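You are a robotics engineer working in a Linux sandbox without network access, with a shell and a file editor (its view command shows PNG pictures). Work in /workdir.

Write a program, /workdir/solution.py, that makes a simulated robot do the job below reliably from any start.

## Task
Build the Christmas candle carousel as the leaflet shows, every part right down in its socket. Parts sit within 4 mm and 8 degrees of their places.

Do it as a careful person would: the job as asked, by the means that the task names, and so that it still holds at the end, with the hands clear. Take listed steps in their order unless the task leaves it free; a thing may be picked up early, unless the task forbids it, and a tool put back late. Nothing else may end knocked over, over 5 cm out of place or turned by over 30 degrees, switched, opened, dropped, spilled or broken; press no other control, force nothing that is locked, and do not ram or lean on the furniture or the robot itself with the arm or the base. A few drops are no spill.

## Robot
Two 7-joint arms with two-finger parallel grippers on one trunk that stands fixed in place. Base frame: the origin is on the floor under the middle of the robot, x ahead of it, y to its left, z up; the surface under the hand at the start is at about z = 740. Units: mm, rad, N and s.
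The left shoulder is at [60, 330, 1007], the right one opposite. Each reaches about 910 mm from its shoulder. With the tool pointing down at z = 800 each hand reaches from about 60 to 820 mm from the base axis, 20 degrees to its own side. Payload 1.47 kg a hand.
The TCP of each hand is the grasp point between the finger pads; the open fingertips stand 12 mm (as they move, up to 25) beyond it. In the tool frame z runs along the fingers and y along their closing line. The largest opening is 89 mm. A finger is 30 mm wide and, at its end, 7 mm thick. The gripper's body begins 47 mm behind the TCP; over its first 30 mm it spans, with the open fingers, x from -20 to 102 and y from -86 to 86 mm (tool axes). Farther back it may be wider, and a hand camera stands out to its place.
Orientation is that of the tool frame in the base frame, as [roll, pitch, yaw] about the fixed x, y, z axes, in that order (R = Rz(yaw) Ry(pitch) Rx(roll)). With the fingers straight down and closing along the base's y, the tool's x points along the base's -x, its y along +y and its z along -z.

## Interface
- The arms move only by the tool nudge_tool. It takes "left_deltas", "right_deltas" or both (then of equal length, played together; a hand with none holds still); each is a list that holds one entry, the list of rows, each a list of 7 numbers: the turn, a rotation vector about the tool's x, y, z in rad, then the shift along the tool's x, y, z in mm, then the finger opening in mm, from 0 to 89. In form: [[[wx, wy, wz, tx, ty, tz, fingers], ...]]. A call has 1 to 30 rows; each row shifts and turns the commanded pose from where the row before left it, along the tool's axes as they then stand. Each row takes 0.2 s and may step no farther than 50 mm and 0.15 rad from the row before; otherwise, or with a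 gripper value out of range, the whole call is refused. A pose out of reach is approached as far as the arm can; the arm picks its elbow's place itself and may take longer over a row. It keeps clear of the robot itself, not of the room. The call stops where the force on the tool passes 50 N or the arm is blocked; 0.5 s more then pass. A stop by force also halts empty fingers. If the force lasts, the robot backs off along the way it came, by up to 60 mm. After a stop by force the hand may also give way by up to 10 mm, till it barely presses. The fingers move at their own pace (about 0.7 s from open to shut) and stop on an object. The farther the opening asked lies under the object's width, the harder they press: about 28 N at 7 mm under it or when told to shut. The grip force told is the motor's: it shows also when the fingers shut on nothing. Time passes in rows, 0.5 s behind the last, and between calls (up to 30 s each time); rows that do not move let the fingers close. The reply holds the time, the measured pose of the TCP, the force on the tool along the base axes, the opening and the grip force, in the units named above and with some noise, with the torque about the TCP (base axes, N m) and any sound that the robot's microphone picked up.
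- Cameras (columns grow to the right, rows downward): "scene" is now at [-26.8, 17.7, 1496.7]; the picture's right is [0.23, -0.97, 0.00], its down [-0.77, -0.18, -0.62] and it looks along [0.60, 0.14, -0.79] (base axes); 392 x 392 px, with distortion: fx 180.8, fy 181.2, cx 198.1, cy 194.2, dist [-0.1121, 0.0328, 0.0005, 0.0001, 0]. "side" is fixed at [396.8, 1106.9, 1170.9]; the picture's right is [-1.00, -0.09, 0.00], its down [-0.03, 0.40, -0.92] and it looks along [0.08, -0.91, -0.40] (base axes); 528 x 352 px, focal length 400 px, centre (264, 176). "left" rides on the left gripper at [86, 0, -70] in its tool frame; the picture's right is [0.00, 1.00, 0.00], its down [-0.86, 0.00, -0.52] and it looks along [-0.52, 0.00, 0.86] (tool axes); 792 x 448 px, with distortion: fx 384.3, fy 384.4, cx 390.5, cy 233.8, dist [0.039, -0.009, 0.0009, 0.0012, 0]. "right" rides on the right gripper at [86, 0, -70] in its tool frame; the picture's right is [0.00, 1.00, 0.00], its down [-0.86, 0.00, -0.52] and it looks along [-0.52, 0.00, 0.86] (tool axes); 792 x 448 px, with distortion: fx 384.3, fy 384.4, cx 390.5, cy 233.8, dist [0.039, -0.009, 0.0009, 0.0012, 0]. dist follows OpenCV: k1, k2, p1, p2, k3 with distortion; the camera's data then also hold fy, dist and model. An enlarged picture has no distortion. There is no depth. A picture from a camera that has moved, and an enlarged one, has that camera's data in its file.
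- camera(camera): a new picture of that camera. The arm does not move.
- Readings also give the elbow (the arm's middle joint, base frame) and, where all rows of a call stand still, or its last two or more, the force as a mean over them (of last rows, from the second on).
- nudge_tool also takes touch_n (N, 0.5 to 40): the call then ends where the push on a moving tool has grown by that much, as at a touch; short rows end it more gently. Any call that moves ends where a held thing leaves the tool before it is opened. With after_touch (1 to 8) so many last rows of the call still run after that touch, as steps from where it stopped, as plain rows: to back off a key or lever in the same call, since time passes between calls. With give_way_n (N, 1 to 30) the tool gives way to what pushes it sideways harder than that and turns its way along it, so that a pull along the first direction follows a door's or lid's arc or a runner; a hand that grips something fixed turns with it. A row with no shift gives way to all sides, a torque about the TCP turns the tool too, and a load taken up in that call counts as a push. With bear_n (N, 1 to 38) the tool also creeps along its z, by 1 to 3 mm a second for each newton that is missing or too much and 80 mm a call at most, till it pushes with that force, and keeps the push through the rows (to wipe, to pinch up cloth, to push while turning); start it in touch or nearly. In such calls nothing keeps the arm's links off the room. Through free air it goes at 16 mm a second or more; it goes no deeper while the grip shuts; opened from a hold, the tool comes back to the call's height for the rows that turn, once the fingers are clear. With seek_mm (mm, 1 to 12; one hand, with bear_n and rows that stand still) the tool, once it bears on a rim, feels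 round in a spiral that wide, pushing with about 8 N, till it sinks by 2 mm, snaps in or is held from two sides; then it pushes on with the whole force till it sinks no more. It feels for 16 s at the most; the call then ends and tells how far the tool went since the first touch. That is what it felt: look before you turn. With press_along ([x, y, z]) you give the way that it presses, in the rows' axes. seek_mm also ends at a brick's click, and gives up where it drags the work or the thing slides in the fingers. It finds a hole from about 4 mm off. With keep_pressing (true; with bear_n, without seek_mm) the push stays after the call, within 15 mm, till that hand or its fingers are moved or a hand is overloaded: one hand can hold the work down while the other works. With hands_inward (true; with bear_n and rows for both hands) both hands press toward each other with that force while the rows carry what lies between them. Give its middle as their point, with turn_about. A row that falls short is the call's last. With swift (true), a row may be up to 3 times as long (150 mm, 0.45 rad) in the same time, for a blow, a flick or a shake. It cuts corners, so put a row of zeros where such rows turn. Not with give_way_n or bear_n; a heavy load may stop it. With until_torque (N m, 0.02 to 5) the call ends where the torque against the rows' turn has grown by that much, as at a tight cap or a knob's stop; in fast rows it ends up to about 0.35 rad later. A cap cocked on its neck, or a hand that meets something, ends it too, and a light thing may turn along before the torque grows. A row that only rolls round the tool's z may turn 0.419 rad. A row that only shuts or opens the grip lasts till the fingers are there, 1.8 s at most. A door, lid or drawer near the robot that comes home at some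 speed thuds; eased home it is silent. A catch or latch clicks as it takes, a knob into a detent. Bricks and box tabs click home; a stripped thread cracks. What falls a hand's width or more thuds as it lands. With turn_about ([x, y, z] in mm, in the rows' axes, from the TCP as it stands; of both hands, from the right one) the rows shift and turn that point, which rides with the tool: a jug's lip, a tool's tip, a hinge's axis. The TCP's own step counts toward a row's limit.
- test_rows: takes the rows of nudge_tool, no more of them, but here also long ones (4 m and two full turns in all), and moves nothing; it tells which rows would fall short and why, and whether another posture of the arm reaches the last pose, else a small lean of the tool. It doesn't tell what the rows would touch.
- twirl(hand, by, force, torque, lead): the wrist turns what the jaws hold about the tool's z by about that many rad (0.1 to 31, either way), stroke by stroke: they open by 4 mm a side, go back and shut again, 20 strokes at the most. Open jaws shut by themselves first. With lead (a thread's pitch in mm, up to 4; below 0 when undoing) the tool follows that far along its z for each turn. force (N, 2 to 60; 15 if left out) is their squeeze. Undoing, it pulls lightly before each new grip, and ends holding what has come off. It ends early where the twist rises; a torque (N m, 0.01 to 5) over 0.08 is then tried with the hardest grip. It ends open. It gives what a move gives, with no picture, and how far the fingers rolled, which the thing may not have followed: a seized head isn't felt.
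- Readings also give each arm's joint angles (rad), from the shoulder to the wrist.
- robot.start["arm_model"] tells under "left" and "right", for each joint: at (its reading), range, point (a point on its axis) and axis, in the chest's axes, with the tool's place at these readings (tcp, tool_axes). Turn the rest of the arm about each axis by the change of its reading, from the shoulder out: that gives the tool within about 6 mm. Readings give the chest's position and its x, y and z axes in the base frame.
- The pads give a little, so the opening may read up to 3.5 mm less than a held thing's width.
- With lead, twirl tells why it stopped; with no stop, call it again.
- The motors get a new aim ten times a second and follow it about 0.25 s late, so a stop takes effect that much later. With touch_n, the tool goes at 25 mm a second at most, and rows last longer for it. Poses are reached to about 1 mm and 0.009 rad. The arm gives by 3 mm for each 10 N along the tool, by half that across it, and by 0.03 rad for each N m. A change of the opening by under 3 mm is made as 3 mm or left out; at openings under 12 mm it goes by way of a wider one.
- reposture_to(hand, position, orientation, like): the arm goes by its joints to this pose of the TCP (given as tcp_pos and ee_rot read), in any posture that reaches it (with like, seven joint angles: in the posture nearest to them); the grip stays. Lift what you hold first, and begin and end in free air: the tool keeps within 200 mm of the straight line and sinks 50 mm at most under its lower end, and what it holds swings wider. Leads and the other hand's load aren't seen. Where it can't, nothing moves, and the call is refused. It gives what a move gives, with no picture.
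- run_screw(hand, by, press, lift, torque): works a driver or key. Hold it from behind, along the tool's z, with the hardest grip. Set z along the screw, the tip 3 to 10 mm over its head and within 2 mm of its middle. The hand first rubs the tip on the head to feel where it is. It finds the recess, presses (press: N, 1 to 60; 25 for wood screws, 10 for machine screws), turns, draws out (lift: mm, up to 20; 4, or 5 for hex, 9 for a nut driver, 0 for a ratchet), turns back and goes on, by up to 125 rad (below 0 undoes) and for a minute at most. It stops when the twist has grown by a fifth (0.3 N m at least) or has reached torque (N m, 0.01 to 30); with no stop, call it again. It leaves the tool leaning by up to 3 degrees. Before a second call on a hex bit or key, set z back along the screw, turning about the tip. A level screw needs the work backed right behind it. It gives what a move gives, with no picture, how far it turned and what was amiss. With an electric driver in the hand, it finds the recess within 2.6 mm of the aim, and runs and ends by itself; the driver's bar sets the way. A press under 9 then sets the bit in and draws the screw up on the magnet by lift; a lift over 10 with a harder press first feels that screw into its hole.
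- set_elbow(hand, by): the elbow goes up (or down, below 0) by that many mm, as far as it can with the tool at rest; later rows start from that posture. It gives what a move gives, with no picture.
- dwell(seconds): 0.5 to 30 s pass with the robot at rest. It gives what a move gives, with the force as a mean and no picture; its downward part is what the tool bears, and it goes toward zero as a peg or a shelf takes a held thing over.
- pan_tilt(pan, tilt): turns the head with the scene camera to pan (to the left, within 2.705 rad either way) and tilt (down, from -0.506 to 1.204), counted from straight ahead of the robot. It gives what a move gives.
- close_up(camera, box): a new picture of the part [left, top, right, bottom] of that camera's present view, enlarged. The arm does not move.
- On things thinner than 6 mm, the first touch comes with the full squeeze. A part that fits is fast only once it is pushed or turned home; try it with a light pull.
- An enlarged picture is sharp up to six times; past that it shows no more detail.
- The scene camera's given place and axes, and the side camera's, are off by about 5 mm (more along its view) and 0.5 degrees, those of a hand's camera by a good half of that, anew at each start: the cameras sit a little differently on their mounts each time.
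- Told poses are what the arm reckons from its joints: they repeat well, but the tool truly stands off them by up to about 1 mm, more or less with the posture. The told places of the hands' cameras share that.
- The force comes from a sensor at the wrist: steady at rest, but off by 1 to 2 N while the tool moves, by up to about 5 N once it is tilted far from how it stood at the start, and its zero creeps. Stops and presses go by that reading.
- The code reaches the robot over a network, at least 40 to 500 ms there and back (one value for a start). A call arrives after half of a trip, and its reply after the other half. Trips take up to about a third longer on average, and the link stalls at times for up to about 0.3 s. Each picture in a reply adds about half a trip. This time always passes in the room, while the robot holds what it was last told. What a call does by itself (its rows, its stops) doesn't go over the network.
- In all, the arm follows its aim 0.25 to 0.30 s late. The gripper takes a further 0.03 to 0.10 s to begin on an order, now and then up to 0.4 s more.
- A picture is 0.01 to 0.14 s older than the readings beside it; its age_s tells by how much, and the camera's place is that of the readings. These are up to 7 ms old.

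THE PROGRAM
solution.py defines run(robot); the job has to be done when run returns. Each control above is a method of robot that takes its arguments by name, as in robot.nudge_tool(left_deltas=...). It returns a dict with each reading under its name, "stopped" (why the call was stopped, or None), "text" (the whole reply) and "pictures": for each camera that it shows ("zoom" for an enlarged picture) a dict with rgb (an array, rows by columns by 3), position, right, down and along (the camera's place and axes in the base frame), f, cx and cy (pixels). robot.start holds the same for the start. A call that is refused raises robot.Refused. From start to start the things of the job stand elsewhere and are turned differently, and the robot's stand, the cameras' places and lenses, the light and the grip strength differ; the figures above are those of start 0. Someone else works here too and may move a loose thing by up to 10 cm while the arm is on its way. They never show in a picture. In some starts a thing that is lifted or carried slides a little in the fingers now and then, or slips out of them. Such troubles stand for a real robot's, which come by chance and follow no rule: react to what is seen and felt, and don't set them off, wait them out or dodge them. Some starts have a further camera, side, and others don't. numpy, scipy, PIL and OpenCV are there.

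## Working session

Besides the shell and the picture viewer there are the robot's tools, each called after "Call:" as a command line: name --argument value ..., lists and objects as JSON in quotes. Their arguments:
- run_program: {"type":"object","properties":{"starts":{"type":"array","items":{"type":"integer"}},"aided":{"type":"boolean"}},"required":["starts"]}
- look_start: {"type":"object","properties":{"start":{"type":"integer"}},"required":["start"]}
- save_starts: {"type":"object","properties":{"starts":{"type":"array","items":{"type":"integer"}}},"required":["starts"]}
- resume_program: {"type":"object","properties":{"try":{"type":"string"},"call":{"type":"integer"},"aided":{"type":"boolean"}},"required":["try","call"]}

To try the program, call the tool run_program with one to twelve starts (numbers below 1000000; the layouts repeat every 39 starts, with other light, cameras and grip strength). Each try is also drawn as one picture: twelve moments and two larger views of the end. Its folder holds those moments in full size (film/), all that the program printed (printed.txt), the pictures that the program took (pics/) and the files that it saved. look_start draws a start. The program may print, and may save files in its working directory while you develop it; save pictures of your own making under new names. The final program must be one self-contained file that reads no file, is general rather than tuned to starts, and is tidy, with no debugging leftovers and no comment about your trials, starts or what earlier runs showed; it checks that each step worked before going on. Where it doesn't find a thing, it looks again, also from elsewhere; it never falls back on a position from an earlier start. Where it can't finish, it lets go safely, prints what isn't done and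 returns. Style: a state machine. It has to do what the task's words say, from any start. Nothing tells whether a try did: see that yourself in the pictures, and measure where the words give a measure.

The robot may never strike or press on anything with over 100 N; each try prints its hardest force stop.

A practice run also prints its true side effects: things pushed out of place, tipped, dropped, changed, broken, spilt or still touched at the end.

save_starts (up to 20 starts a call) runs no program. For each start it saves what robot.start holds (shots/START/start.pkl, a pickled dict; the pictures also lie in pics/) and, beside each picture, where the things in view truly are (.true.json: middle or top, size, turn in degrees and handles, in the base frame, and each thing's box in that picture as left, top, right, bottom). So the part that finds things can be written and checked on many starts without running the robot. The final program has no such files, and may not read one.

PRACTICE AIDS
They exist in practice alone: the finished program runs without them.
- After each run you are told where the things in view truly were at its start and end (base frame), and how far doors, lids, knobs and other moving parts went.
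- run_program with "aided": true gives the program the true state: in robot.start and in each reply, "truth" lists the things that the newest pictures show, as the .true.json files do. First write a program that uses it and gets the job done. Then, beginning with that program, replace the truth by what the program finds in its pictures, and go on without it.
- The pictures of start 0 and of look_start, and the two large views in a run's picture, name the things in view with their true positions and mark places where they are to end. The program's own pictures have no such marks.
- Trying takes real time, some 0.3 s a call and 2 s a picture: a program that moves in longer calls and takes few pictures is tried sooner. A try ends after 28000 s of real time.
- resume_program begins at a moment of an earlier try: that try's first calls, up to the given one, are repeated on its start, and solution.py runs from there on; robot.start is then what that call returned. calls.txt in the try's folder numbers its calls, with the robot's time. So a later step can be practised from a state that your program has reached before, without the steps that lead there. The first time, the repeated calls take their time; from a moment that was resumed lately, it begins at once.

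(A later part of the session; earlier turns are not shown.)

```bash
cd /workdir && ls && wc -l src/*.py && ls runs | tail -30
```

```text
build.py
dev.py
devrun.py
dry.py
e1.py
e10.py
e11.py
e12.py
e13.py
e14.py
e15.py
e16.py
e17.py
e2.py
e20.py
e21.py
e22.py
e23.py
e24.py
e3.py
e4.py
e5.py
e6.py
e7.py
e8.py
e9.py
ed.py
explib.py
hv.py
lg.py
lv.py
mont.py
mv.py
nv.sh
nz.sh
off.py
ov.py
pics
pm.py
rot.py
rp.py
runs
shots
solution.py
src
st.py
start0
sv.py
t1.py
t10.py
t11.py
t12.py
t13.py
t14.py
t15.py
t16.py
t17.py
t18.py
t19.py
t2.py
t20.py
t21.py
t22.py
t23.py
t24.py
t25.py
t26.py
t27.py
t28.py
t29.py
t3.py
t30.py
t31.py
t32.py
t33.py
t34.py
t35.py
t36.py
t37.py
t38.py
t39.py
t4.py
t40.py
t41.py
t42.py
t43.py
t44.py
t45.py
t46.py
t47.py
t48.py
t49.py
t5.py
t50.py
t51.py
t52.py
t53.py
t54.py
t55.py
t6.py
t7.py
t8.py
t9.py
tmp
topmap.py
x1.py
x2.py
x3.py
xdrop.py
zv.py
   173 src/a_geom.py
   162 src/b_models.py
   249 src/c_fit.py
   231 src/d_arm.py
   503 src/e_find.py
   535 src/f_plan.py
   295 src/g_work.py
   353 src/h_job.py
  2501 total
028_start61
028_start62
028_start64
028_start65
028_start66
028_start67
028_start68
028_start69
028_start71
028_start72
029_start60
030_start64
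031_start64
032_start64
033_start112
033_start113
033_start115
033_start75
033_start77
033_start78
033_start86
033_start87
033_start92
033_start95
033_start97
033_start98
034_start113
035_start77
036_start60
037_start115
```

```bash
cd /workdir && cat build.py && python build.py dev 028_start64 663:CHOOSE 028_start60 688:CHOOSE 033_start86 72:SURVEY 033_start97 187:SURVEY -s "job.built>=job.__dict__.setdefault('b0',job.built)+5" && cat src/h_job.py
```

```text
"""build.py final | dev [RUNDIR CALL[:STATE]] [-x extra.py] [-s 'stop expr']"""
import glob,sys,pickle,base64
a=sys.argv[1:]
def opt(k):
    if k in a: i=a.index(k); v=a[i+1]; del a[i:i+2]; return v
extra,stop=opt('-x'),opt('-s')
s=''.join(open(f).read() for f in sorted(glob.glob('src/*.py')))
if a[0]=='final': s=''.join(l for l in s.splitlines(True) if not l.rstrip().endswith('# DBG'))
else:
    s+='\n\n'+open('devrun.py').read()
    for r,c in zip(a[1::2],a[2::2]):
        first,log,pts,_=pickle.load(open(f'runs/{r}/log.pkl','rb')); c,_,n=c.partition(':')
        p=[p for p in pts if p[0]==int(c) and p[1].startswith(n)][0]
        t=[e[2]['time_s'] for e in log[:p[0]-first] if not isinstance(e[2],str) and 'time_s' in e[2]][-1]
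        s+=f'\nRESUMES[{t}]={(p[0],p[1],base64.b64encode(p[2]).decode())!r}\n'; print('resume',p[:2],t)
    if stop: s+=f'\nSTOP=lambda job,state: {stop}\n'
    if extra: s+='\n'+open(extra).read()
open('solution.py','w').write(s); compile(s,'solution.py','exec'); print(len(s.splitlines()),'lines')
resume (663, 'CHOOSE') 1213.8
resume (688, 'CHOOSE') 1176.9
resume (72, 'SURVEY') 142.5
resume (187, 'SURVEY') 363.9
2562 lines


# ---------------------------------------------------------------- the job

class State(enum.Enum):
    START = enum.auto()
    SURVEY = enum.auto()
    CHOOSE = enum.auto()
    PICK = enum.auto()
    CARRY = enum.auto()
    INSERT = enum.auto()
    SET_DOWN = enum.auto()
    FLIP = enum.auto()
    SLIDE = enum.auto()
    RELEASE = enum.auto()
    RECOVER = enum.auto()
    INSPECT = enum.auto()
    GIVE_UP = enum.auto()
    REPORT = enum.auto()
    DONE = enum.auto()


def hover_height(kind):
    """How far over its seat a part is brought before it is lined up; the cross has the shaft to clear."""
    return 80.0 if kind is CROSS else SEATS[kind].depth + 25.0


class Job:
    """The state machine: each state is a method that returns the next state."""

    PATIENCE = 12
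    GOOD_ENOUGH = 7.0

    def __init__(self, robot):
        readings = dict(robot.start)
        self.refused = robot.Refused
        self.arms = [Arm(robot, side, readings) for side in PARKING]
        self.arms[0].other, self.arms[1].other = self.arms[::-1]
        self.scene = Scene()
        self.plan = None
        self.errand = None
        self.seat = None
        self.begun = False
        self.built = 0
        self.setbacks = 0
        self.carries = 0

    def step(self, state):
        try:
            return getattr(self, state.name.lower())()
        except (Trouble, self.refused) as trouble:
            print(f'{state.name}: {trouble}')
            self.setbacks += 1
            self.scene.upset = True
            if isinstance(trouble, Slip):
                self.scene.forget(trouble.thing)
            carrying = state in (State.CARRY, State.SET_DOWN, State.FLIP)
            if carrying or state in (State.PICK, State.INSERT):
                self.plan.arm.mishaps.append((self.plan.pick if state is State.PICK else self.plan.place).tool)
            if state is State.GIVE_UP:
                return State.REPORT
            if self.setbacks >= self.PATIENCE:
                return State.GIVE_UP
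            if isinstance(trouble, NoWay) and (carrying or state is State.PICK):
                return state if carrying else State.CHOOSE
            return State.RECOVER

    def start(self):
        for arm in self.arms:
            glide(arm, shifted(arm.pose, Z * max(0, 1080 - arm.pose[2, 3])))
        for arm in self.arms:
            park(self.scene, arm)
        return State.SURVEY

    def look_again(self):
        scene = self.scene
        views = look_over_table(scene, self.arms, max(0, self.setbacks - 1))
        if len(views) < 4:
            raise Trouble('the table cannot be looked over')
        if scene.table is None:
            calibrate(scene, views)
        scene.review(views, *[arm.held for arm in self.arms])
        scene.search(views)
        note('   scene', *[f'{t}{"*" if t.holder else ""};' for t in scene.things])  # DBG

    def survey(self):
        self.look_again()
        lacking = [kind.name for kind in self.scene.missing() if kind is BASE or kind in SEATS]
        if BASE.name in lacking or lacking and self.setbacks < 2:
            raise Trouble(f'not found: {", ".join(lacking)}')
        if any(arm.held for arm in self.arms):
            return State.CARRY if self.errand is State.CARRY and self.carries < 2 else State.SET_DOWN
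        return State.CHOOSE

    def goals(self, kind):
        """The poses to which a part of this kind may go next, and the number of each one's seat."""
        seats = self.scene.free_seats(kind)
        if not seats:
            raise Trouble(f'there is no seat for a {kind.name}')
        if kind is not VANE:
            shoulders = np.array([arm.kinematics.shoulder for arm in self.arms])
            k = max(seats, key=lambda k: np.linalg.norm(seats[k][:3, 3] - shoulders, axis=1).min())
            seats = {k: seats[k]}
        return list(zip(*[(pose, k) for k, seat in seats.items() for pose in equivalents(kind, seat)]))

    def next_stage(self, thing):
        """The grips, goal poses and approach height for what is to be done with a part next, and the state for it."""
        if thing.pin_up:
            return flipping_grips(), on_blade_poses(self.scene, self.arms, thing), LIFT, State.FLIP
        return fitting_grips(thing.kind), self.goals(thing.kind)[0], hover_height(thing.kind), State.CARRY

    def transfers(self, kind):
        """The moves that would bring the next step on, each with the state that follows the pick."""
        scene, arms = self.scene, self.arms
        base = scene.one(BASE)
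        if not self.begun:
            for pose in better_base_poses(scene, arms)[:1]:
                yield plan_transfer(scene, arms, base, grips_of(BASE), equivalents(BASE, pose), LIFT), State.SET_DOWN
        stages = [(thing, *self.next_stage(thing)) for thing in scene.loose(kind)]
        for thing, grips, goals, rise, errand in stages:
            if goals:
                yield plan_transfer(scene, arms, thing, grips, goals, rise), errand
        for thing, grips, goals, rise, _ in stages:
            for rest in relay_rests(thing):
                poses, costs = plan_relay(scene, arms, thing, rest, grips, goals, rise)
                if poses:
                    yield plan_transfer(scene, arms, thing, carrying_grips(thing), poses, LIFT, costs), State.SET_DOWN

    def choose(self):
        wanting = self.scene.wanting()
        built = sum(kind.count - wanting.get(kind, 0) for kind in SEATS)
        if built > self.built:
            self.built, self.setbacks = built, 0
            for arm in self.arms:
                arm.mishaps = []
        if not wanting:
            return State.INSPECT
        kind, options = next(iter(wanting)), []
        for plan, errand in self.transfers(kind):
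            if plan:
                options.append((plan, errand))
                if plan.cost < self.GOOD_ENOUGH:
                    break
        lying = [thing for thing in self.scene.loose(kind) if thing.pose[2, 2] < 0.95 and not options]
        options += [(plan, State.SLIDE) for plan in (plan_slide(self.scene, self.arms, t) for t in lying) if plan]
        if not options:
            raise Trouble(f'no hand can take a {kind.name} to its seat')
        self.plan, self.errand = min(options, key=lambda option: option[0].cost)
        return State.PICK

    def pick(self):
        scene, plan = self.scene, self.plan
        arm, thing, grip = plan.arm, plan.thing, plan.grip
        note('   plan', thing, arm.side, self.errand.name, round(grip.width, 1), 'lean', round(np.degrees(np.arctan2(grip.pose[2, 0], -grip.pose[2, 2]))), 'cost', round(plan.cost, 1))  # DBG
        if thing.kind.period == 0:
            thing.pose = plan.pick.part
        travel(scene, arm, plan.pick.hover, plan.pick.posture, grip.opening)
        views = look_closely(scene, arm, thing)
        find_again(scene, thing, views, 8)
        check_surroundings(scene, views[0], thing)
        if misfit(thing.kind, thing.pose, plan.pick.part)[1] > 0.5:
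            self.setbacks += 1
            return State.CHOOSE
        tool = nearest_fit(thing.kind, thing.pose, plan.pick.part) @ grip.pose
        up = upward(tool)
        arm.settle(shifted(tool, up * (LIFT - 6)), tolerance=0.5)
        stopped = arm.shift(up * (up @ (tool - arm.pose)[:3, 3]), step=5, touch_n=6)
        note('   down', (arm.pose - tool)[:3, 3].round(2), arm.force, stopped)  # DBG
        if stopped and arm.off(tool)[0] > 2.5:
            raise Trouble(f'the fingers met something over the {thing}')
        if self.errand is State.SLIDE:
            return State.SLIDE
        rack, empty = scene.rack_of(thing), arm.weight()
        arm.grip(max(0.0, grip.then.width - 8), still=3)
        note('   grip', arm.gap, round(grip.width, 1), arm.reading('grasp_force'), arm.force)  # DBG
        if not grip.then.width - 4 < arm.gap < grip.width + 2.5:
            raise Trouble(f'the fingers did not shut on the {thing}')
        error = inv(arm.pose) @ tool
        centred = frame(error[:3, 3] * [1, 0, 1], rot(Y * rotvec(error[:3, :3])))
        rolled = inv(grip.then.pose) @ grip.pose if arm.gap < grip.then.width + 2.5 else np.eye(4)
        arm.held, arm.hold, arm.width = thing, centred @ rolled @ inv(tool) @ thing.pose, min(arm.gap, grip.then.width)
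        self.seat = scene.half_in(thing)
        if self.seat is not None and self.setbacks < 4:
            self.errand = State.CARRY
            arm.shift(-(SEATS[thing.kind].depth + 5) * thing.pose[:3, 2], step=1.2, touch_n=9)
            return State.RELEASE
        lifted = shifted(arm.aim, up * LIFT)
        if rack:
            draw_from_rack(arm, rack, empty)
        glide(arm, lifted, step=8)
        note('   lifted', arm.gap, arm.force, round(-empty - arm.force[2], 1))  # DBG
        if grip.then is grip:
            measure_hold(scene, arm)
        else:  # DBG
            arm.photo()  # DBG
        self.begun, self.carries = True, 0
        return self.errand

    def present_grip(self):
        planned = self.plan.grip.then
        return Grip(inv(self.plan.arm.hold), planned.width, planned.opening, 0)

    def place_for(self, poses, rise):
        """The best way to bring the held part to one of these poses as it sits in the fingers, or None."""
        obstacles = Obstacles(self.scene, self.plan.arm, self.plan.thing)
        found = stances(obstacles, poses, self.present_grip(), rise, margin=0.6) if poses else []
        return next(iter(found), None)

    def carry(self):
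        arm = self.plan.arm
        self.carries += 1
        goals, numbers = self.goals(arm.held.kind)
        place = self.place_for(goals, hover_height(arm.held.kind))
        if place is None:
            self.setbacks += 1
            return State.SET_DOWN
        self.plan.place, self.seat = place, numbers[place.index]
        travel(self.scene, arm, place.hover, place.posture)
        return State.INSERT

    def insert(self):
        scene, arm = self.scene, self.plan.arm
        thing, seats = arm.held, SEATS[arm.held.kind]
        holder = scene.one(seats.holder)
        measure_hold(scene, arm)
        view = arm.photo()
        find_again(scene, holder, [view], 8)
        check_surroundings(scene, view, thing, holder)
        if thing.kind is CROSS:
            thread_cross(scene, arm)
        enter(scene, arm, holder, seats.poses[self.seat], seats.depth)
        return State.RELEASE

    def resting_poses(self):
        """Lists of poses in which the held part may be left on the table, the most useful first."""
        plan, kind = self.plan, self.plan.thing.kind
        if self.errand is State.SET_DOWN:
            yield [nearest_fit(kind, plan.place.part, plan.place.tool @ plan.arm.hold)]
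        for rest in [rest for rest, _ in kind.rests] + [kind.resting(plan.thing.pose[:3, :3])]:
            for spin in equivalents(kind, rest) if kind.period == 0 and rest[2, 2] < 0.9 else [rest]:
                yield table_poses(self.scene, self.arms, plan.thing, spin)

    def set_down(self):
        scene, plan = self.scene, self.plan
        arm, thing = plan.arm, plan.thing
        place = next(filter(None, (self.place_for(poses, LIFT) for poses in self.resting_poses())), None)
        if place is None:
            raise Trouble(f'there is no place to set the {thing.kind.name} down')
        self.errand, plan.place = State.SET_DOWN, place
        travel(scene, arm, place.hover, place.posture)
        glide(arm, shifted(place.tool, 10 * Z))
        stopped = arm.move(shifted(place.tool, -5 * Z), step=2, touch_n=3)
        note('   down', (arm.pose - place.tool)[:3, 3].round(2), arm.force, stopped)  # DBG
        return State.RELEASE

    def flip(self):
        """Stands a vane on its blade and draws it down, so that it swings between the pads until it lies pin down."""
        scene, plan, arm = self.scene, self.plan, self.plan.arm
        place = plan_flip(scene, self.arms, arm, self.present_grip())
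        if place is None:
            self.setbacks += 1
            return State.SET_DOWN
        plan.place = place
        travel(scene, arm, place.hover, place.posture)
        arm.photo()  # DBG
        track, lying = swing_down(place)
        stopped = arm.move(*track, step=6, turn=0.05, touch_n=14)
        note('   swung', arm.gap, arm.force, arm.off(track[-1]), stopped)  # DBG
        arm.photo()  # DBG
        plan.thing.pose = lying
        return State.RELEASE

    def slide(self):
        """Pinches a part that cannot be gripped soundly as it lies, and draws it to a better place."""
        plan, arm = self.plan, self.plan.arm
        self.setbacks += 1
        arm.mishaps.append(plan.pick.tool)
        arm.photo()  # DBG
        arm.grip(0, still=3)
        arm.photo()  # DBG
        note('   pinched', arm.gap, arm.force, plan.grip.opening)  # DBG
        if arm.gap < 1:
            raise Trouble(f'the fingers did not shut on the {plan.thing}')
        raised = shifted(arm.aim, 3 * Z)
        stopped = arm.move(raised, shifted(raised, (plan.place.tool - plan.pick.tool)[:3, 3]), step=6, touch_n=8)
        note('   slid', arm.gap, arm.force, stopped)  # DBG
        arm.photo()  # DBG
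        plan.thing.pose = arm.pose @ inv(plan.grip.then.pose)
        return State.RELEASE

    def release(self):
        scene, plan = self.scene, self.plan
        arm, thing, built_in = plan.arm, plan.thing, self.errand is State.CARRY
        arm.held = None
        arm.grip(plan.grip.opening)
        rise = max(hover_height(thing.kind), 35) if built_in else LIFT
        glide(arm, shifted(arm.aim, rise * upward(arm.aim)), step=10)
        if not built_in:
            find_again(scene, thing, look_closely(scene, arm, thing), 12)
            return State.CHOOSE
        view = arm.photo()
        thing.holder = scene.one(SEATS[thing.kind].holder)
        thing.pose = nearest_fit(thing.kind, thing.holder.pose @ SEATS[thing.kind].poses[self.seat], thing.pose)
        find_again(scene, thing.holder, [view], 6)
        find_again(scene, thing, [view], 6)
        scene.assign(thing, 1.25 if thing.kind is HUB else 1)
        seat = scene.one(SEATS[thing.kind].holder).pose @ SEATS[thing.kind].poses[self.seat]  # DBG
        error = inv(nearest_fit(thing.kind, seat, thing.pose)) @ thing.pose  # DBG
        note('   seated', thing.kind.name, thing.seat, error[:3, 3].round(2), np.degrees(rotvec(error[:3, :3])).round(1))  # DBG
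        if thing.seat is None:
            raise Trouble(f'the {thing} does not sit right')
        return State.CHOOSE

    def recover(self):
        """Frees the hand that was at work, keeping a part that it holds, before everything is looked at anew."""
        for arm in self.arms:
            if arm.pose[2, 3] < 1040:
                arm.aim = arm.pose
                if not arm.held:
                    arm.grip(max(arm.gap, self.plan.grip.opening if self.plan else 0))
                arm.shift(LIFT * upward(arm.aim), step=8, touch_n=10)
        return State.SURVEY

    def inspect(self):
        self.look_again()
        if self.scene.wanting():
            self.setbacks += 1
            return State.CHOOSE if self.setbacks < self.PATIENCE and self.scene.one(BASE) else State.GIVE_UP
        for arm in self.arms:
            park(self.scene, arm)
        return State.REPORT

    def give_up(self):
        if any(arm.held for arm in self.arms):
            self.errand = None
            self.set_down()
            self.plan.arm.held = None
        self.recover()
        for arm in self.arms:
            park(self.scene, arm)
        return State.REPORT

    def report(self):
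        wanting = ', '.join(f'{count} x {kind.name}' for kind, count in self.scene.wanting().items())
        print(f'Not done, still to be built in: {wanting}' if wanting else 'The carousel is built.')
        return State.DONE


def run(robot):
    job, state = Job(robot), State.START
    while state is not State.DONE:
        checkpoint(job, state)  # DBG
        state = job.step(state)
```

```bash
cd /workdir && cat src/g_work.py src/d_arm.py
```

```text
# ---------------------------------------------------------------- moving and looking

# Where each hand's camera looks over the table from: x, y, azimuth and downward pitch in degrees.
OUTLOOKS = {
    'left': [(430, 470, 0, 90), (720, 450, 0, 90), (560, 480, 100, 80), (580, 170, -90, 90), (560, 170, 0, 70)],
    'right': [(430, -330, 0, 90), (740, -300, 0, 90), (560, -380, -100, 80), (600, -60, 90, 90), (560, -60, 0, 70)]}
JOINT_STRIDE = (0.8, 0.8, 0.8, 0.8, 1.0, 1.0, 2.2)
IN_HAND = (0.02, 0.03, 0.02, 1.0, 0.5, 1.5)
SLID = (0.03, 0.1, 0.03, 1.5, 0.5, 5.0)


def glide(arm, *poses, **options):
    """A move that has to arrive."""
    stopped = arm.move(*poses, **options)
    if not stopped and 1.5 < arm.off(poses[-1])[0] < 15:
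        arm.aim = frame(arm.pose[:3, 3], arm.aim[:3, :3])
        stopped = arm.move(poses[-1])
    if stopped or arm.off(poses[-1])[0] > 4:
        raise Trouble(f'the {arm.side} hand did not arrive: {stopped or "out of reach"}')


def fly(scene, arm, pose, posture, opening=None):
    """Takes a hand through the air to a pose. Where things may lie unseen, it feels its way down."""
    obstacles = Obstacles(scene, arm, arm.held, other_joints=arm.other.joints)
    load = apply(arm.hold, arm.held.kind.mesh.surface(6)[0]) if arm.held else None
    way = Way(obstacles, arm.joints, posture, max(arm.gap, opening or 0), load).plan()
    if way is None:
        raise NoWay(f'there is no free way for the {arm.side} hand')
    if opening is not None and abs(opening - arm.opening) > 1:
        arm.grip(opening, still=1)
    way = [arm.joints] + way
    last = np.linspace(way[-2], posture, 20)
    track = arm.kinematics.poses(last)
    low = (track[:, 2, 3] < TABLE_Z + 240) & (np.linalg.norm((track - pose)[:, :3, 3], axis=1) < 200)
    slow = np.argmax(low) if scene.upset and low[-1] else len(last) - 1
    for a, b in zip(way, way[1:-1] + [last[slow]]):
        count = int(np.ceil(np.max(np.abs(b - a) / JOINT_STRIDE) - 0.001))
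        for q in np.linspace(a, b, count + 1)[1:]:
            stride(arm, pose if np.allclose(q, posture) else arm.kinematics.poses(q[None])[0], q)
    if slow < len(last) - 1:
        stopped = arm.move(*track[slow + 1:-1], pose, touch_n=10)
        note('   felt', len(last) - slow, np.abs(arm.joints - posture).max().round(2), np.round(arm.off(pose), 3))  # DBG
        if stopped:
            raise Trouble(f'the {arm.side} hand met something on its way: {stopped}')
        if np.abs(arm.joints - posture).max() > 0.1:
            stride(arm, pose, posture)
    if arm.off(pose)[0] > 2.5:
        glide(arm, pose)
    note('   travel', arm.side, len(way), np.abs(arm.joints - posture).max().round(2), np.round(arm.off(pose), 3))  # DBG


def stride(arm, pose, posture):
    """One stretch of a way: by the joints, or else by the tool along the same track."""
    try:
        stopped = arm.reposture(pose, posture)
    except arm.robot.Refused as e:  # DBG
        note('   refused', str(e)[:200])  # DBG
        glide(arm, *arm.kinematics.poses(np.linspace(arm.joints, posture, 12))[1:-1], pose)  # DBG
    except arm.robot.Refused:
        glide(arm, *arm.kinematics.poses(np.linspace(arm.joints, posture, 12))[1:-1], pose)
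    else:
        np.abs(arm.joints - posture).max() > 0.15 and note('   posture', (arm.joints - posture).round(2))  # DBG
        if stopped:
            raise Trouble(f'the {arm.side} hand was stopped: {stopped}')


def park(scene, arm):
    """Takes an arm out of the other's way, and leaves it with its elbow up."""
    if arm.off(arm.parking)[0] > 10:
        fly(scene, arm, arm.parking, arm.parked, None if arm.held else 14)


def travel(scene, arm, pose, posture, opening=None):
    park(scene, arm.other)
    fly(scene, arm, pose, posture, opening)


def look_over_table(scene, arms, variant):
    """Views from high over the table; each variant looks from other places."""
    views = []
    aside = min(variant, 1) * 70 * heading(2.4 * variant)
    for arm in arms:
        for x, y, azimuth, pitch in OUTLOOKS[arm.side]:
            R = tool_axes(np.radians(azimuth) + 0.6 * np.sin(2 * variant), np.radians(pitch - 59))
            pose = frame((x, y, 1180) + aside - R @ arm.mount[:3, 3], R)
            postures, reached = arm.kinematics.solve([pose])
            try:
                if reached[0]:
                    travel(scene, arm, pose, postures[0], None if arm.held else 14)
                    views.append(arm.photo(load=[arm.held.body] if arm.held else []))
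                    arm.camera.note_green(views[-1].rgb)
            except NoWay:
                continue
    return views


def calibrate(scene, views):
    """Corrects the cameras by the large things in the first views, and finds the table."""
    chart = Chart(views)
    landmarks = [(kind.mesh, chart.matches(kind.mesh, *kind.rests[0], kind.period, 1)[0][1])
                 for kind in (BASE, CROSS, HUB, VANE_RACK)]
    adjust_cameras(landmarks, views)
    scene.table = Chart(views).table()


def check_surroundings(scene, view, *known):
    """Raises Trouble if the view shows that a thing is no longer where it was."""
    for thing in scene.things:
        if thing not in known and not thing.holder and thing.kind is not LEAFLET:
            alike, amount = likeness(*thing.body, [view], scene.bodies(thing))
            amount > 0.03 and alike < 0.7 and note('   around', thing, round(alike, 2), round(amount, 2))  # DBG
            if amount > 0.12 and alike < 0.25:
                raise Trouble(f'the {thing} has been moved')


def look_closely(scene, arm, thing):
    """A view of a thing under the hand, and a second from a step back if the fingers may hide some of it."""
    views = [arm.photo()]
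    if thing.kind is VANE or thing.pose[2, 2] < 0.95:
        back = shifted(arm.aim, 50 * unit(np.cross(arm.aim[:3, 1], Z)))
        (posture,), (reached,) = arm.kinematics.solve([back], [arm.joints])
        way = Way(Obstacles(scene, arm), arm.joints, posture, arm.gap)
        if reached and way.end_room[1] > 12 and way.is_free(*way.ends):
            glide(arm, back)
            views.append(arm.photo())
    return views


def find_again(scene, thing, views, reach):
    """Measures a thing in close views, or raises Trouble if it is not there. Out of sight, the base is trusted."""
    others = scene.bodies(thing)
    if thing.kind is BASE and likeness(*thing.body, views, others)[1] < 0.02:
        return
    if reach > 3:
        fit, alike = scene.relocate(thing, views, reach)
    else:
        fit = fit_pose(*thing.body, views, thing.spread, reach, others, thing.pivot)
        alike = likeness(thing.kind.mesh, fit.pose, views, others)[0]
    note('   found', thing, (fit.pose - thing.pose)[:3, 3].round(2), np.degrees(rotvec(fit.pose[:3, :3] @ thing.pose[:3, :3].T)).round(1), 'z', fit.pose[2, 3].round(2), round(fit.share, 2), round(alike, 2), fit.points)  # DBG
    if min(fit.share, alike) < (0.4 if thing.holder or thing.kind in (BASE, TREE) else 0.6):
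        raise Trouble(f'the {thing} is not where it was')
    scene.move(thing, fit.pose)


def fit_hold(view, mesh, hold, others):
    """Finds a held part in the picture, even after it has slid down or swung between the fingers."""
    across = view.tool[:3, 1]
    level = unit(np.cross(across, Z))
    axes = np.transpose([level, across, np.cross(level, across)])
    pinch, expected = apply(inv(hold), (0, 0, 15)), view.tool @ hold
    fit = fit_pose(mesh, expected, [view], IN_HAND, 1.5, others, pinch, axes=axes)
    if fit.crosswise > 0.75:
        return fit
    starts = [turned(expected, across * a, apply(expected, pinch)) for a in np.arange(-0.4, 0.41, 0.1)]
    starts = [slide_to_edges(view, mesh, pose, (0, 0, 0, 1, 1, 5), 12, others) for pose in starts]
    fits = [fit_pose(mesh, pose, [view], SLID, 3, others, pinch, axes=axes) for pose in starts]

    def merit(other):
        moved = np.linalg.norm(apply(other.pose, mesh.V) - apply(expected, mesh.V), axis=1).mean()
        return (other.crosswise + other.share) * min(1, other.points / max(0.9 * fit.points, 60)) - 0.01 * moved

    slid = max(fits, key=merit)
    note('   slid?', round(fit.share, 2), round(fit.crosswise, 2), round(slid.share, 2), round(slid.crosswise, 2), (apply(slid.pose, pinch) - apply(fit.pose, pinch)).round(1))  # DBG
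    return slid if merit(slid) > merit(fit) + 0.2 else fit


def measure_hold(scene, arm):
    thing = arm.held
    view = arm.photo(thing.points())
    fit = fit_hold(view, thing.kind.mesh, arm.hold, scene.bodies(thing))
    hold = inv(view.tool) @ fit.pose
    note('   hold', (hold - arm.hold)[:3, 3].round(2), np.degrees(rotvec(hold[:3, :3] @ arm.hold[:3, :3].T)).round(1), round(fit.share, 2), round(fit.crosswise, 2), round(likeness(thing.kind.mesh, fit.pose, [view], scene.bodies(thing))[0], 2), fit.points)  # DBG
    if fit.share < 0.4:
        raise Trouble(f'the {thing.kind.name} is not to be seen in the hand')
    arm.hold, thing.pose = hold, fit.pose


# ---------------------------------------------------------------- drawing parts out and fitting them in

def draw_from_rack(arm, rack, empty):
    """Leans the part toward the rack's middle as it is drawn, or the rack may jam on it and come along."""
    start, foot = arm.aim, arm.held.pose[:3, 3]
    offset = apply(inv(rack.pose), foot)
    inward = rack.pose[:3, :3] @ (-np.sign(offset) * (np.abs(offset) > 8) * [1, 1, 0])
    pivot = np.r_[foot[:2], TABLE_Z + 14]
    for lean in (0.02, 0.04, 0.06, 0.0):
        leaning = turned(start, lean * np.cross(Z, inward), pivot)
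        glide(arm, leaning, shifted(leaning, 19 * Z), step=3)
        weight = arm.weight() - empty
        note('   drawn', lean, round(weight, 2))  # DBG
        if weight < (0.55 if rack.kind is VANE_RACK else 0.8):
            return
        arm.move(leaning, start, step=3, touch_n=4)
    arm.held = None
    raise Trouble(f'the {rack.kind.name} comes along')


def line_up(arm, holder, seat, depth):
    """Brings the held part's tip just over the mouth of a seat, given in the holder's axes.

    Returns the tip in the part's axes and by how much it may miss.
    """
    thing = arm.held
    tip, tolerance = (-depth * Z, 0.3) if thing.kind is VANE else (0 * Z, 0.4)
    goal = nearest_fit(thing.kind, holder.pose @ seat @ frame((depth + 3) * Z), thing.pose)
    arm.settle(goal @ inv(arm.hold), apply(arm.hold, tip), tolerance)
    return tip, 1.5 * tolerance


def line_up_by_sight(scene, arm, holder, seat, depth):
    for _ in range(3):
        tip, tolerance = line_up(arm, holder, seat, depth)
        find_again(scene, holder, [arm.photo(holder.points())], 1.5)
        miss = apply(inv(holder.pose @ seat) @ arm.held.pose, tip) - tip
        note('   miss', miss.round(2))  # DBG
        if norm(miss[:2]) < tolerance:
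            return


def enter(scene, arm, holder, seat, depth):
    """Lowers the held part into a seat, down to its bottom.

    After landing on the rim it tries again a little nearer to the camera and farther from it, as that is
    the way in which the camera errs. In the base, which stands firm, it first feels for the hole.
    """
    thing = arm.held

    def height():
        return (inv(holder.pose @ seat) @ thing.pose)[2, 3]

    for aside in (0, -1.5, 1.5):
        sight = unit(arm.pose[:3, 0] @ holder.pose[:3, :3] * [1, 1, 0])
        line_up_by_sight(scene, arm, holder, shifted(seat, aside * sight), depth)
        axis = (holder.pose @ seat)[:3, 2]
        free = arm.force
        stopped = arm.shift(-axis * (height() + 8), step=1.5, touch_n=4)
        note('   in', aside, (inv(holder.pose @ seat) @ thing.pose)[:3, 3].round(2), arm.force, stopped)  # DBG
        if height() > 1.5:
            stopped = arm.shift(-axis * (height() + 8), step=1.2, touch_n=9)
            note('   press', (inv(holder.pose @ seat) @ thing.pose)[:3, 3].round(2), arm.force, stopped)  # DBG
        if height() > 3 and thing.kind in (TURNTABLE, POST, CANDLE):
            arm.photo()  # DBG
            arm.bear(-axis, 10, still=3, seek_mm=4)
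            note('   seek', (inv(holder.pose @ seat) @ thing.pose)[:3, 3].round(2), arm.force, stopped)  # DBG
        if height() < 3 and (stopped or (arm.force - free) @ axis > 2.5):
            return
        arm.photo()  # DBG
        arm.shift(axis * (depth + 20 - height()), step=5)
        measure_hold(scene, arm)
        find_again(scene, holder, [arm.photo()], 8)
    raise Trouble(f'the {thing.kind.name} does not find its seat')


def find_shaft(scene, views, *without):
    """Measures the turntable by its disc, and then how it leans in its bearing by the shaft alone."""
    turntable, mesh, pivot = scene.one(TURNTABLE), Mesh(shaft()), 30 * Z
    others, tilts = scene.bodies(turntable, *without), np.arange(-3, 4) * 0.018
    disc = locate(TURNTABLE, turntable.pose, views, others, turntable.spread, 8, turntable.pivot)[0].pose
    upright = turned(disc, swing(disc[:3, 2], Z), apply(disc, pivot))
    starts = [turned(upright, np.array([a, b, 0]), apply(disc, pivot)) for a in tilts for b in tilts]
    fits = [fit_pose(mesh, start, views, (0.03, 0.03, 0.01, 0.6, 0.6, 1), 2, others, pivot) for start in starts]
    fit = max(fits, key=lambda fit: fit.share ** 2 * fit.points * likeness(mesh, fit.pose, views, others)[0])
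    DBG > 1 and [print(apply(f.pose, SHAFT_TOP * Z).round(1), round(f.share, 2), f.points, round(likeness(mesh, f.pose, views, others)[0], 2)) for f in sorted(fits, key=lambda f: -f.share ** 2 * f.points)[:12]]  # DBG
    note('   shaft', apply(fit.pose, SHAFT_TOP * Z).round(2), round(fit.share, 2), fit.points, [len(m[1]) for m in fit.matches])  # DBG
    if fit.share < 0.5:
        raise Trouble('the shaft is not to be seen')
    scene.move(turntable, fit.pose)


def thread_cross(scene, arm):
    """Threads the cross on the shaft, which leans in its bearing, and brings it over the posts."""
    base, turntable, seats = scene.one(BASE), scene.one(TURNTABLE), SEATS[CROSS]
    hover = arm.aim
    for aside in (0, -1.2, 1.2):
        views = []
        for side in (-45, 45):
            arm.move(hover @ frame(side * Y))
            views.append(arm.photo(turntable.points(), load=[arm.held.body]))
        find_shaft(scene, views, arm.held)
        sight = unit(arm.pose[:3, 0] @ turntable.pose[:3, :3] * [1, 1, 0])
        square_with_base = bearing_of((inv(turntable.pose) @ base.pose)[:3, 0])
        line_up(arm, turntable, flat(*aside * sight[:2], SHAFT_TOP - 15, square_with_base), 15)
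        over = nearest_fit(CROSS, base.pose @ seats.poses[0] @ frame((seats.depth + 8) * Z), arm.held.pose)
        free, above = arm.force, arm.aim
        stopped = arm.shift(-18 * turntable.pose[:3, 2], step=1.5, touch_n=3.5)
        note('   thread', aside, arm.force - free, stopped)  # DBG
        if not stopped and (arm.force - free)[2] < 2.5 and not arm.move(over @ inv(arm.hold), step=4, touch_n=6):
            scene.move(turntable, turned(turntable.pose, swing(turntable.pose[:3, 2], Z), turntable.pose[:3, 3]))
            return
        arm.photo()  # DBG
        glide(arm, above, hover, step=8)
        measure_hold(scene, arm)
    raise Trouble('the cross does not find the shaft')


# ---------------------------------------------------------------- the arms

PARKING = {'left': (330, 420, 1130), 'right': (330, -420, 1130)}


class Trouble(Exception):
    """A step did not go as planned."""


class NoWay(Trouble):
    """A hand cannot be taken safely to a pose."""


class Slip(Trouble):
    """A part has dropped out of a hand."""

    def __init__(self, thing, side):
        super().__init__(f'the {thing.kind.name} has slipped from the {side} hand')
        self.thing = thing


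class Kinematics:
    """Forward and inverse kinematics of one arm, for many poses at once."""

    def __init__(self, model, chest):
        self.at = np.array(model['at'])
        self.limits = np.array(model['range'])
        self.points = apply(chest, model['point'])
        self.axes = unit(np.array(model['axis']) @ chest[:3, :3].T)
        self.tool = chest @ frame(model['tcp'], Rotation.from_matrix(np.transpose(model['tool_axes'])).as_matrix())
        self.shoulder = self.points[1]

    def forward(self, q):
        """Tool rotation and position, and each joint's point and axis."""
        R, p = np.tile(np.eye(3), (len(q), 1, 1)), np.zeros((len(q), 3))
        points, axes = [], []
        for k, (point, axis) in enumerate(zip(self.points, self.axes)):
            points.append(R @ point + p)
            axes.append(R @ axis)
            K = np.cross(np.eye(3), axis)
            a = (q[:, k] - self.at[k])[:, None, None]
            R = R @ (np.eye(3) + np.sin(a) * K + (1 - np.cos(a)) * (K @ K))
            p = points[-1] - R @ point
        return R @ self.tool[:3, :3], R @ self.tool[:3, 3] + p, np.stack(points, 1), np.stack(axes, 1)

    def poses(self, q):
        R, p, _, _ = self.forward(q)
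        out = np.tile(np.eye(4), (len(q), 1, 1))
        out[:, :3, :3], out[:, :3, 3] = R, p
        return out

    def strain(self, q):
        """How awkward each posture is: near a joint's limit, stretched, or with the wrist straight."""
        spare = np.minimum(q - self.limits[:, 0], self.limits[:, 1] - q)
        return (np.sum(np.maximum(0, 1 - spare / 0.5) ** 2, 1) + 4 * np.maximum(0, 1.2 - q[:, 3]) ** 2
                + 6 * np.maximum(0, 0.35 - np.abs(q[:, 5])) + q ** 2 @ [0, 0, 0.5, 0, 0.1, 0, 0.03])

    def seed(self, poses):
        """An elbow-up posture near each pose."""
        z = poses[:, :3, 2]
        out = poses[:, :3, 3] - 247 * z - self.shoulder
        azimuth = np.arctan2(out[:, 1], out[:, 0])
        q = np.tile([0, 0.4, 0, 1.6, 0, 1.2, 0], (len(poses), 1))
        q[:, 0] = azimuth * self.axes[0, 2]
        q[:, 5] -= 0.7 * (z[:, 0] * np.cos(azimuth) + z[:, 1] * np.sin(azimuth))
        R, _, _, axes = self.forward(q)
        x, wanted = R[:, :, 0], poses[:, :3, 0]
        q[:, 6] = np.arctan2(np.sum(np.cross(x, wanted) * axes[:, 6], 1), np.sum(x * wanted, 1))
        return q

    def solve(self, poses, start=None, rounds=22):
        """Joint angles for the poses, and for each whether it is reached with room to spare."""
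        poses = np.asarray(poses)
        q = self.seed(poses) if start is None else np.array(start, float)
        low, high = self.limits[:, 0] + 0.1, self.limits[:, 1] - 0.1
        low[3] = 0.56
        for k in range(rounds + 1):
            R, p, points, axes = self.forward(q)
            miss = np.c_[(poses[:, :3, 3] - p) / 300, rotvec(poses[:, :3, :3] @ R.transpose(0, 2, 1))]
            if k == rounds:
                break
            J = np.concatenate([np.cross(axes, p[:, None] - points) / 300, axes], 2).transpose(0, 2, 1)
            J[np.abs(q[:, 6]) >= high[6], :, 6] = 0  # at the wrist's limit the elbow swivels instead
            back = J.transpose(0, 2, 1) @ np.linalg.inv(J @ J.transpose(0, 2, 1) + 0.001 * np.eye(6))
            ease = -q * [0, 0, 0.5, 0, 0.1, 0, 0] * (k < rounds - 5)
            step = ease + (back @ (miss - (J @ ease[..., None])[..., 0])[..., None])[..., 0]
            q = np.clip(q + step / np.maximum(1, np.abs(step).max(1, keepdims=True) / 0.4), low, high)
        return q, np.linalg.norm(miss, axis=1) < 0.004


class Arm:
    """One arm with its gripper and camera."""

    def __init__(self, robot, side, readings):
        self.robot, self.side, self.readings = robot, side, readings
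        start = robot.start
        chest = frame(start['chest position'], np.transpose(start['chest axes']))
        self.kinematics = Kinematics(start['arm_model'][side], chest)
        self.lens = start['pictures'][side]
        axes = Rotation.from_matrix(np.transpose([self.lens[name] for name in ('right', 'down', 'along')]))
        self.camera = Camera(inv(self.pose) @ frame(self.lens['position'], axes.as_matrix()))
        self.aim = self.pose
        self.opening = float(self.reading('finger_gap'))
        self.other = None
        self.parking = frame(PARKING[side], tool_axes(0))
        self.parked = self.kinematics.solve([self.parking])[0][0]
        self.held, self.hold, self.width = None, None, 0.0
        self.mishaps = []

    def reading(self, name):
        return self.readings[f'{self.side}_{name}']

    @property
    def pose(self):
        return frame(self.reading('tcp_pos'), Rotation.from_euler('xyz', self.reading('ee_rot')).as_matrix())

    @property
    def joints(self):
        return np.array(self.reading('joint angles'))

    @property
    def force(self):
        return np.array(self.reading('force'))

    @property
    def gap(self):
        return self.reading('finger_gap')

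    @property
    def mount(self):
        return self.camera.mount @ self.camera.correction

    def take(self, reply):
        self.readings.update(reply)
        if self.held:
            self.held.pose = self.pose @ self.hold
            if self.gap < self.width - 3.5:
                lost, self.held, self.aim = self.held, None, self.pose
                raise Slip(lost, self.side)
        return reply['stopped']

    def off(self, pose):
        """How far the tool stands from a pose, in mm and rad."""
        error = inv(self.pose) @ pose
        return norm(error[:3, 3]), norm(rotvec(error[:3, :3]))

    def move(self, *poses, step=40.0, turn=0.12, opening=None, still=0, **options):
        """Goes through the poses on straight lines. Returns why it was stopped, or None."""
        if opening is not None:
            self.opening = float(np.clip(opening, 0, 89))
        rows = []
        for pose in poses:
            way = pose[:3, 3] - self.aim[:3, 3]
            twist = rotvec(self.aim[:3, :3].T @ pose[:3, :3])
            n = max(1, int(np.ceil(max(norm(way) / step, norm(twist) / turn))))
            for k in range(n):
                R = self.aim[:3, :3] @ rot(twist * k / n)
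                rows.append([*(twist / n), *(R.T @ way / n), self.opening])
            self.aim = pose
        rows += [[0, 0, 0, 0, 0, 0, self.opening]] * still
        stopped = None
        while rows and not stopped:
            chunk, rows = np.array(rows[:30], float).tolist(), rows[30:]
            stopped = self.take(self.robot.nudge_tool(**{self.side + '_deltas': [chunk]}, **options))
        distance, angle = self.off(self.aim)
        if stopped or distance > 3 or angle > 0.025:
            self.aim = frame(self.pose[:3, 3], (self.pose if angle > 0.025 else self.aim)[:3, :3])
        return stopped

    def shift(self, by, **options):
        return self.move(shifted(self.aim, by), **options)

    def grip(self, opening, still=2):
        return self.move(opening=opening, still=still)

    def settle(self, pose, point=(0, 0, 0), tolerance=0.3):
        """Brings a point of the tool frame closely to where it lies at this pose.

        The joints move in steps of up to a millimetre, so the tool comes down with slightly
        different tilts until one of them lands near enough.
        """
        goal, nominal, free = apply(pose, point), self.aim, self.force
        for attempt in range(14):
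            here, askew = apply(self.pose, point), self.off(pose)[1] > 0.011
            miss = goal - here
            if norm(miss[:2]) < tolerance * (1 + 0.06 * attempt) and abs(miss[2]) < 1 and not askew:
                break
            nominal = turned(nominal, askew * rotvec(pose[:3, :3] @ self.pose[:3, :3].T), here)
            nominal = shifted(nominal, miss * (1 if norm(miss) > 1.2 else 0.4))
            aim = turned(nominal, 0.0025 * heading(2.4 * attempt), goal)
            stopped = self.move(shifted(aim, 3 * Z), aim, step=12)
            if stopped or norm(self.force - free) > 7:
                raise Trouble(f'the {self.side} hand has met something')
        note('   settle', attempt, miss.round(2), round(self.off(pose)[1], 4))  # DBG

    def bear(self, direction, force, *poses, **options):
        """Keeps pressing in a direction while going through the poses."""
        return self.move(*poses, bear_n=force, press_along=(direction @ self.aim[:3, :3]).tolist(), **options)

    def reposture(self, pose, joints):
        """Goes to a pose by the joints, so that the elbow ends where it is meant to."""
        stopped = self.take(self.robot.reposture_to(
            hand=self.side, position=pose[:3, 3].tolist(), like=[float(a) for a in joints],
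            orientation=Rotation.from_matrix(pose[:3, :3]).as_euler('xyz').tolist()))
        self.aim = pose if self.off(pose)[0] < 2.5 else self.pose
        return stopped

    def weight(self):
        self.move(still=4)
        return -self.reading('mean force')[2]

    def photo(self, points=None, border=12, load=()):
        """A picture from the hand camera, enlarged on these points; the load's bodies only hide things in it."""
        height, width = self.lens['rgb'].shape[:2]
        low, high = np.zeros(2), np.array([width, height], float)
        if points is not None:
            seen = apply(inv(self.pose @ self.mount), points)
            uv = self.lens['f'] * seen[:, :2] / np.maximum(seen[:, 2:], 20) + [self.lens['cx'], self.lens['cy']]
            a, b = np.clip(uv.min(0) - border, low, high), np.clip(uv.max(0) + border, low, high)
            half = high / 2 * max(((b - a) / high).max(), 0.18)
            middle = np.clip((a + b) / 2, half, high - half)
            low, high = middle - half, middle + half
        picture = self.robot.close_up(camera=self.side, box=[int(round(c)) for c in (*low, *high)])['pictures']['zoom']
        return View(picture, self.camera, self.pose, self.gap, load)


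def tool_axes(azimuth, lean=0.0, roll=0.0):
    """Fingers down with the camera toward the azimuth, then leaning so that they point that way."""
    return rot(Z * azimuth) @ rot(-Y * lean) @ rot(X * roll) @ np.diag([1.0, -1.0, -1.0])
```

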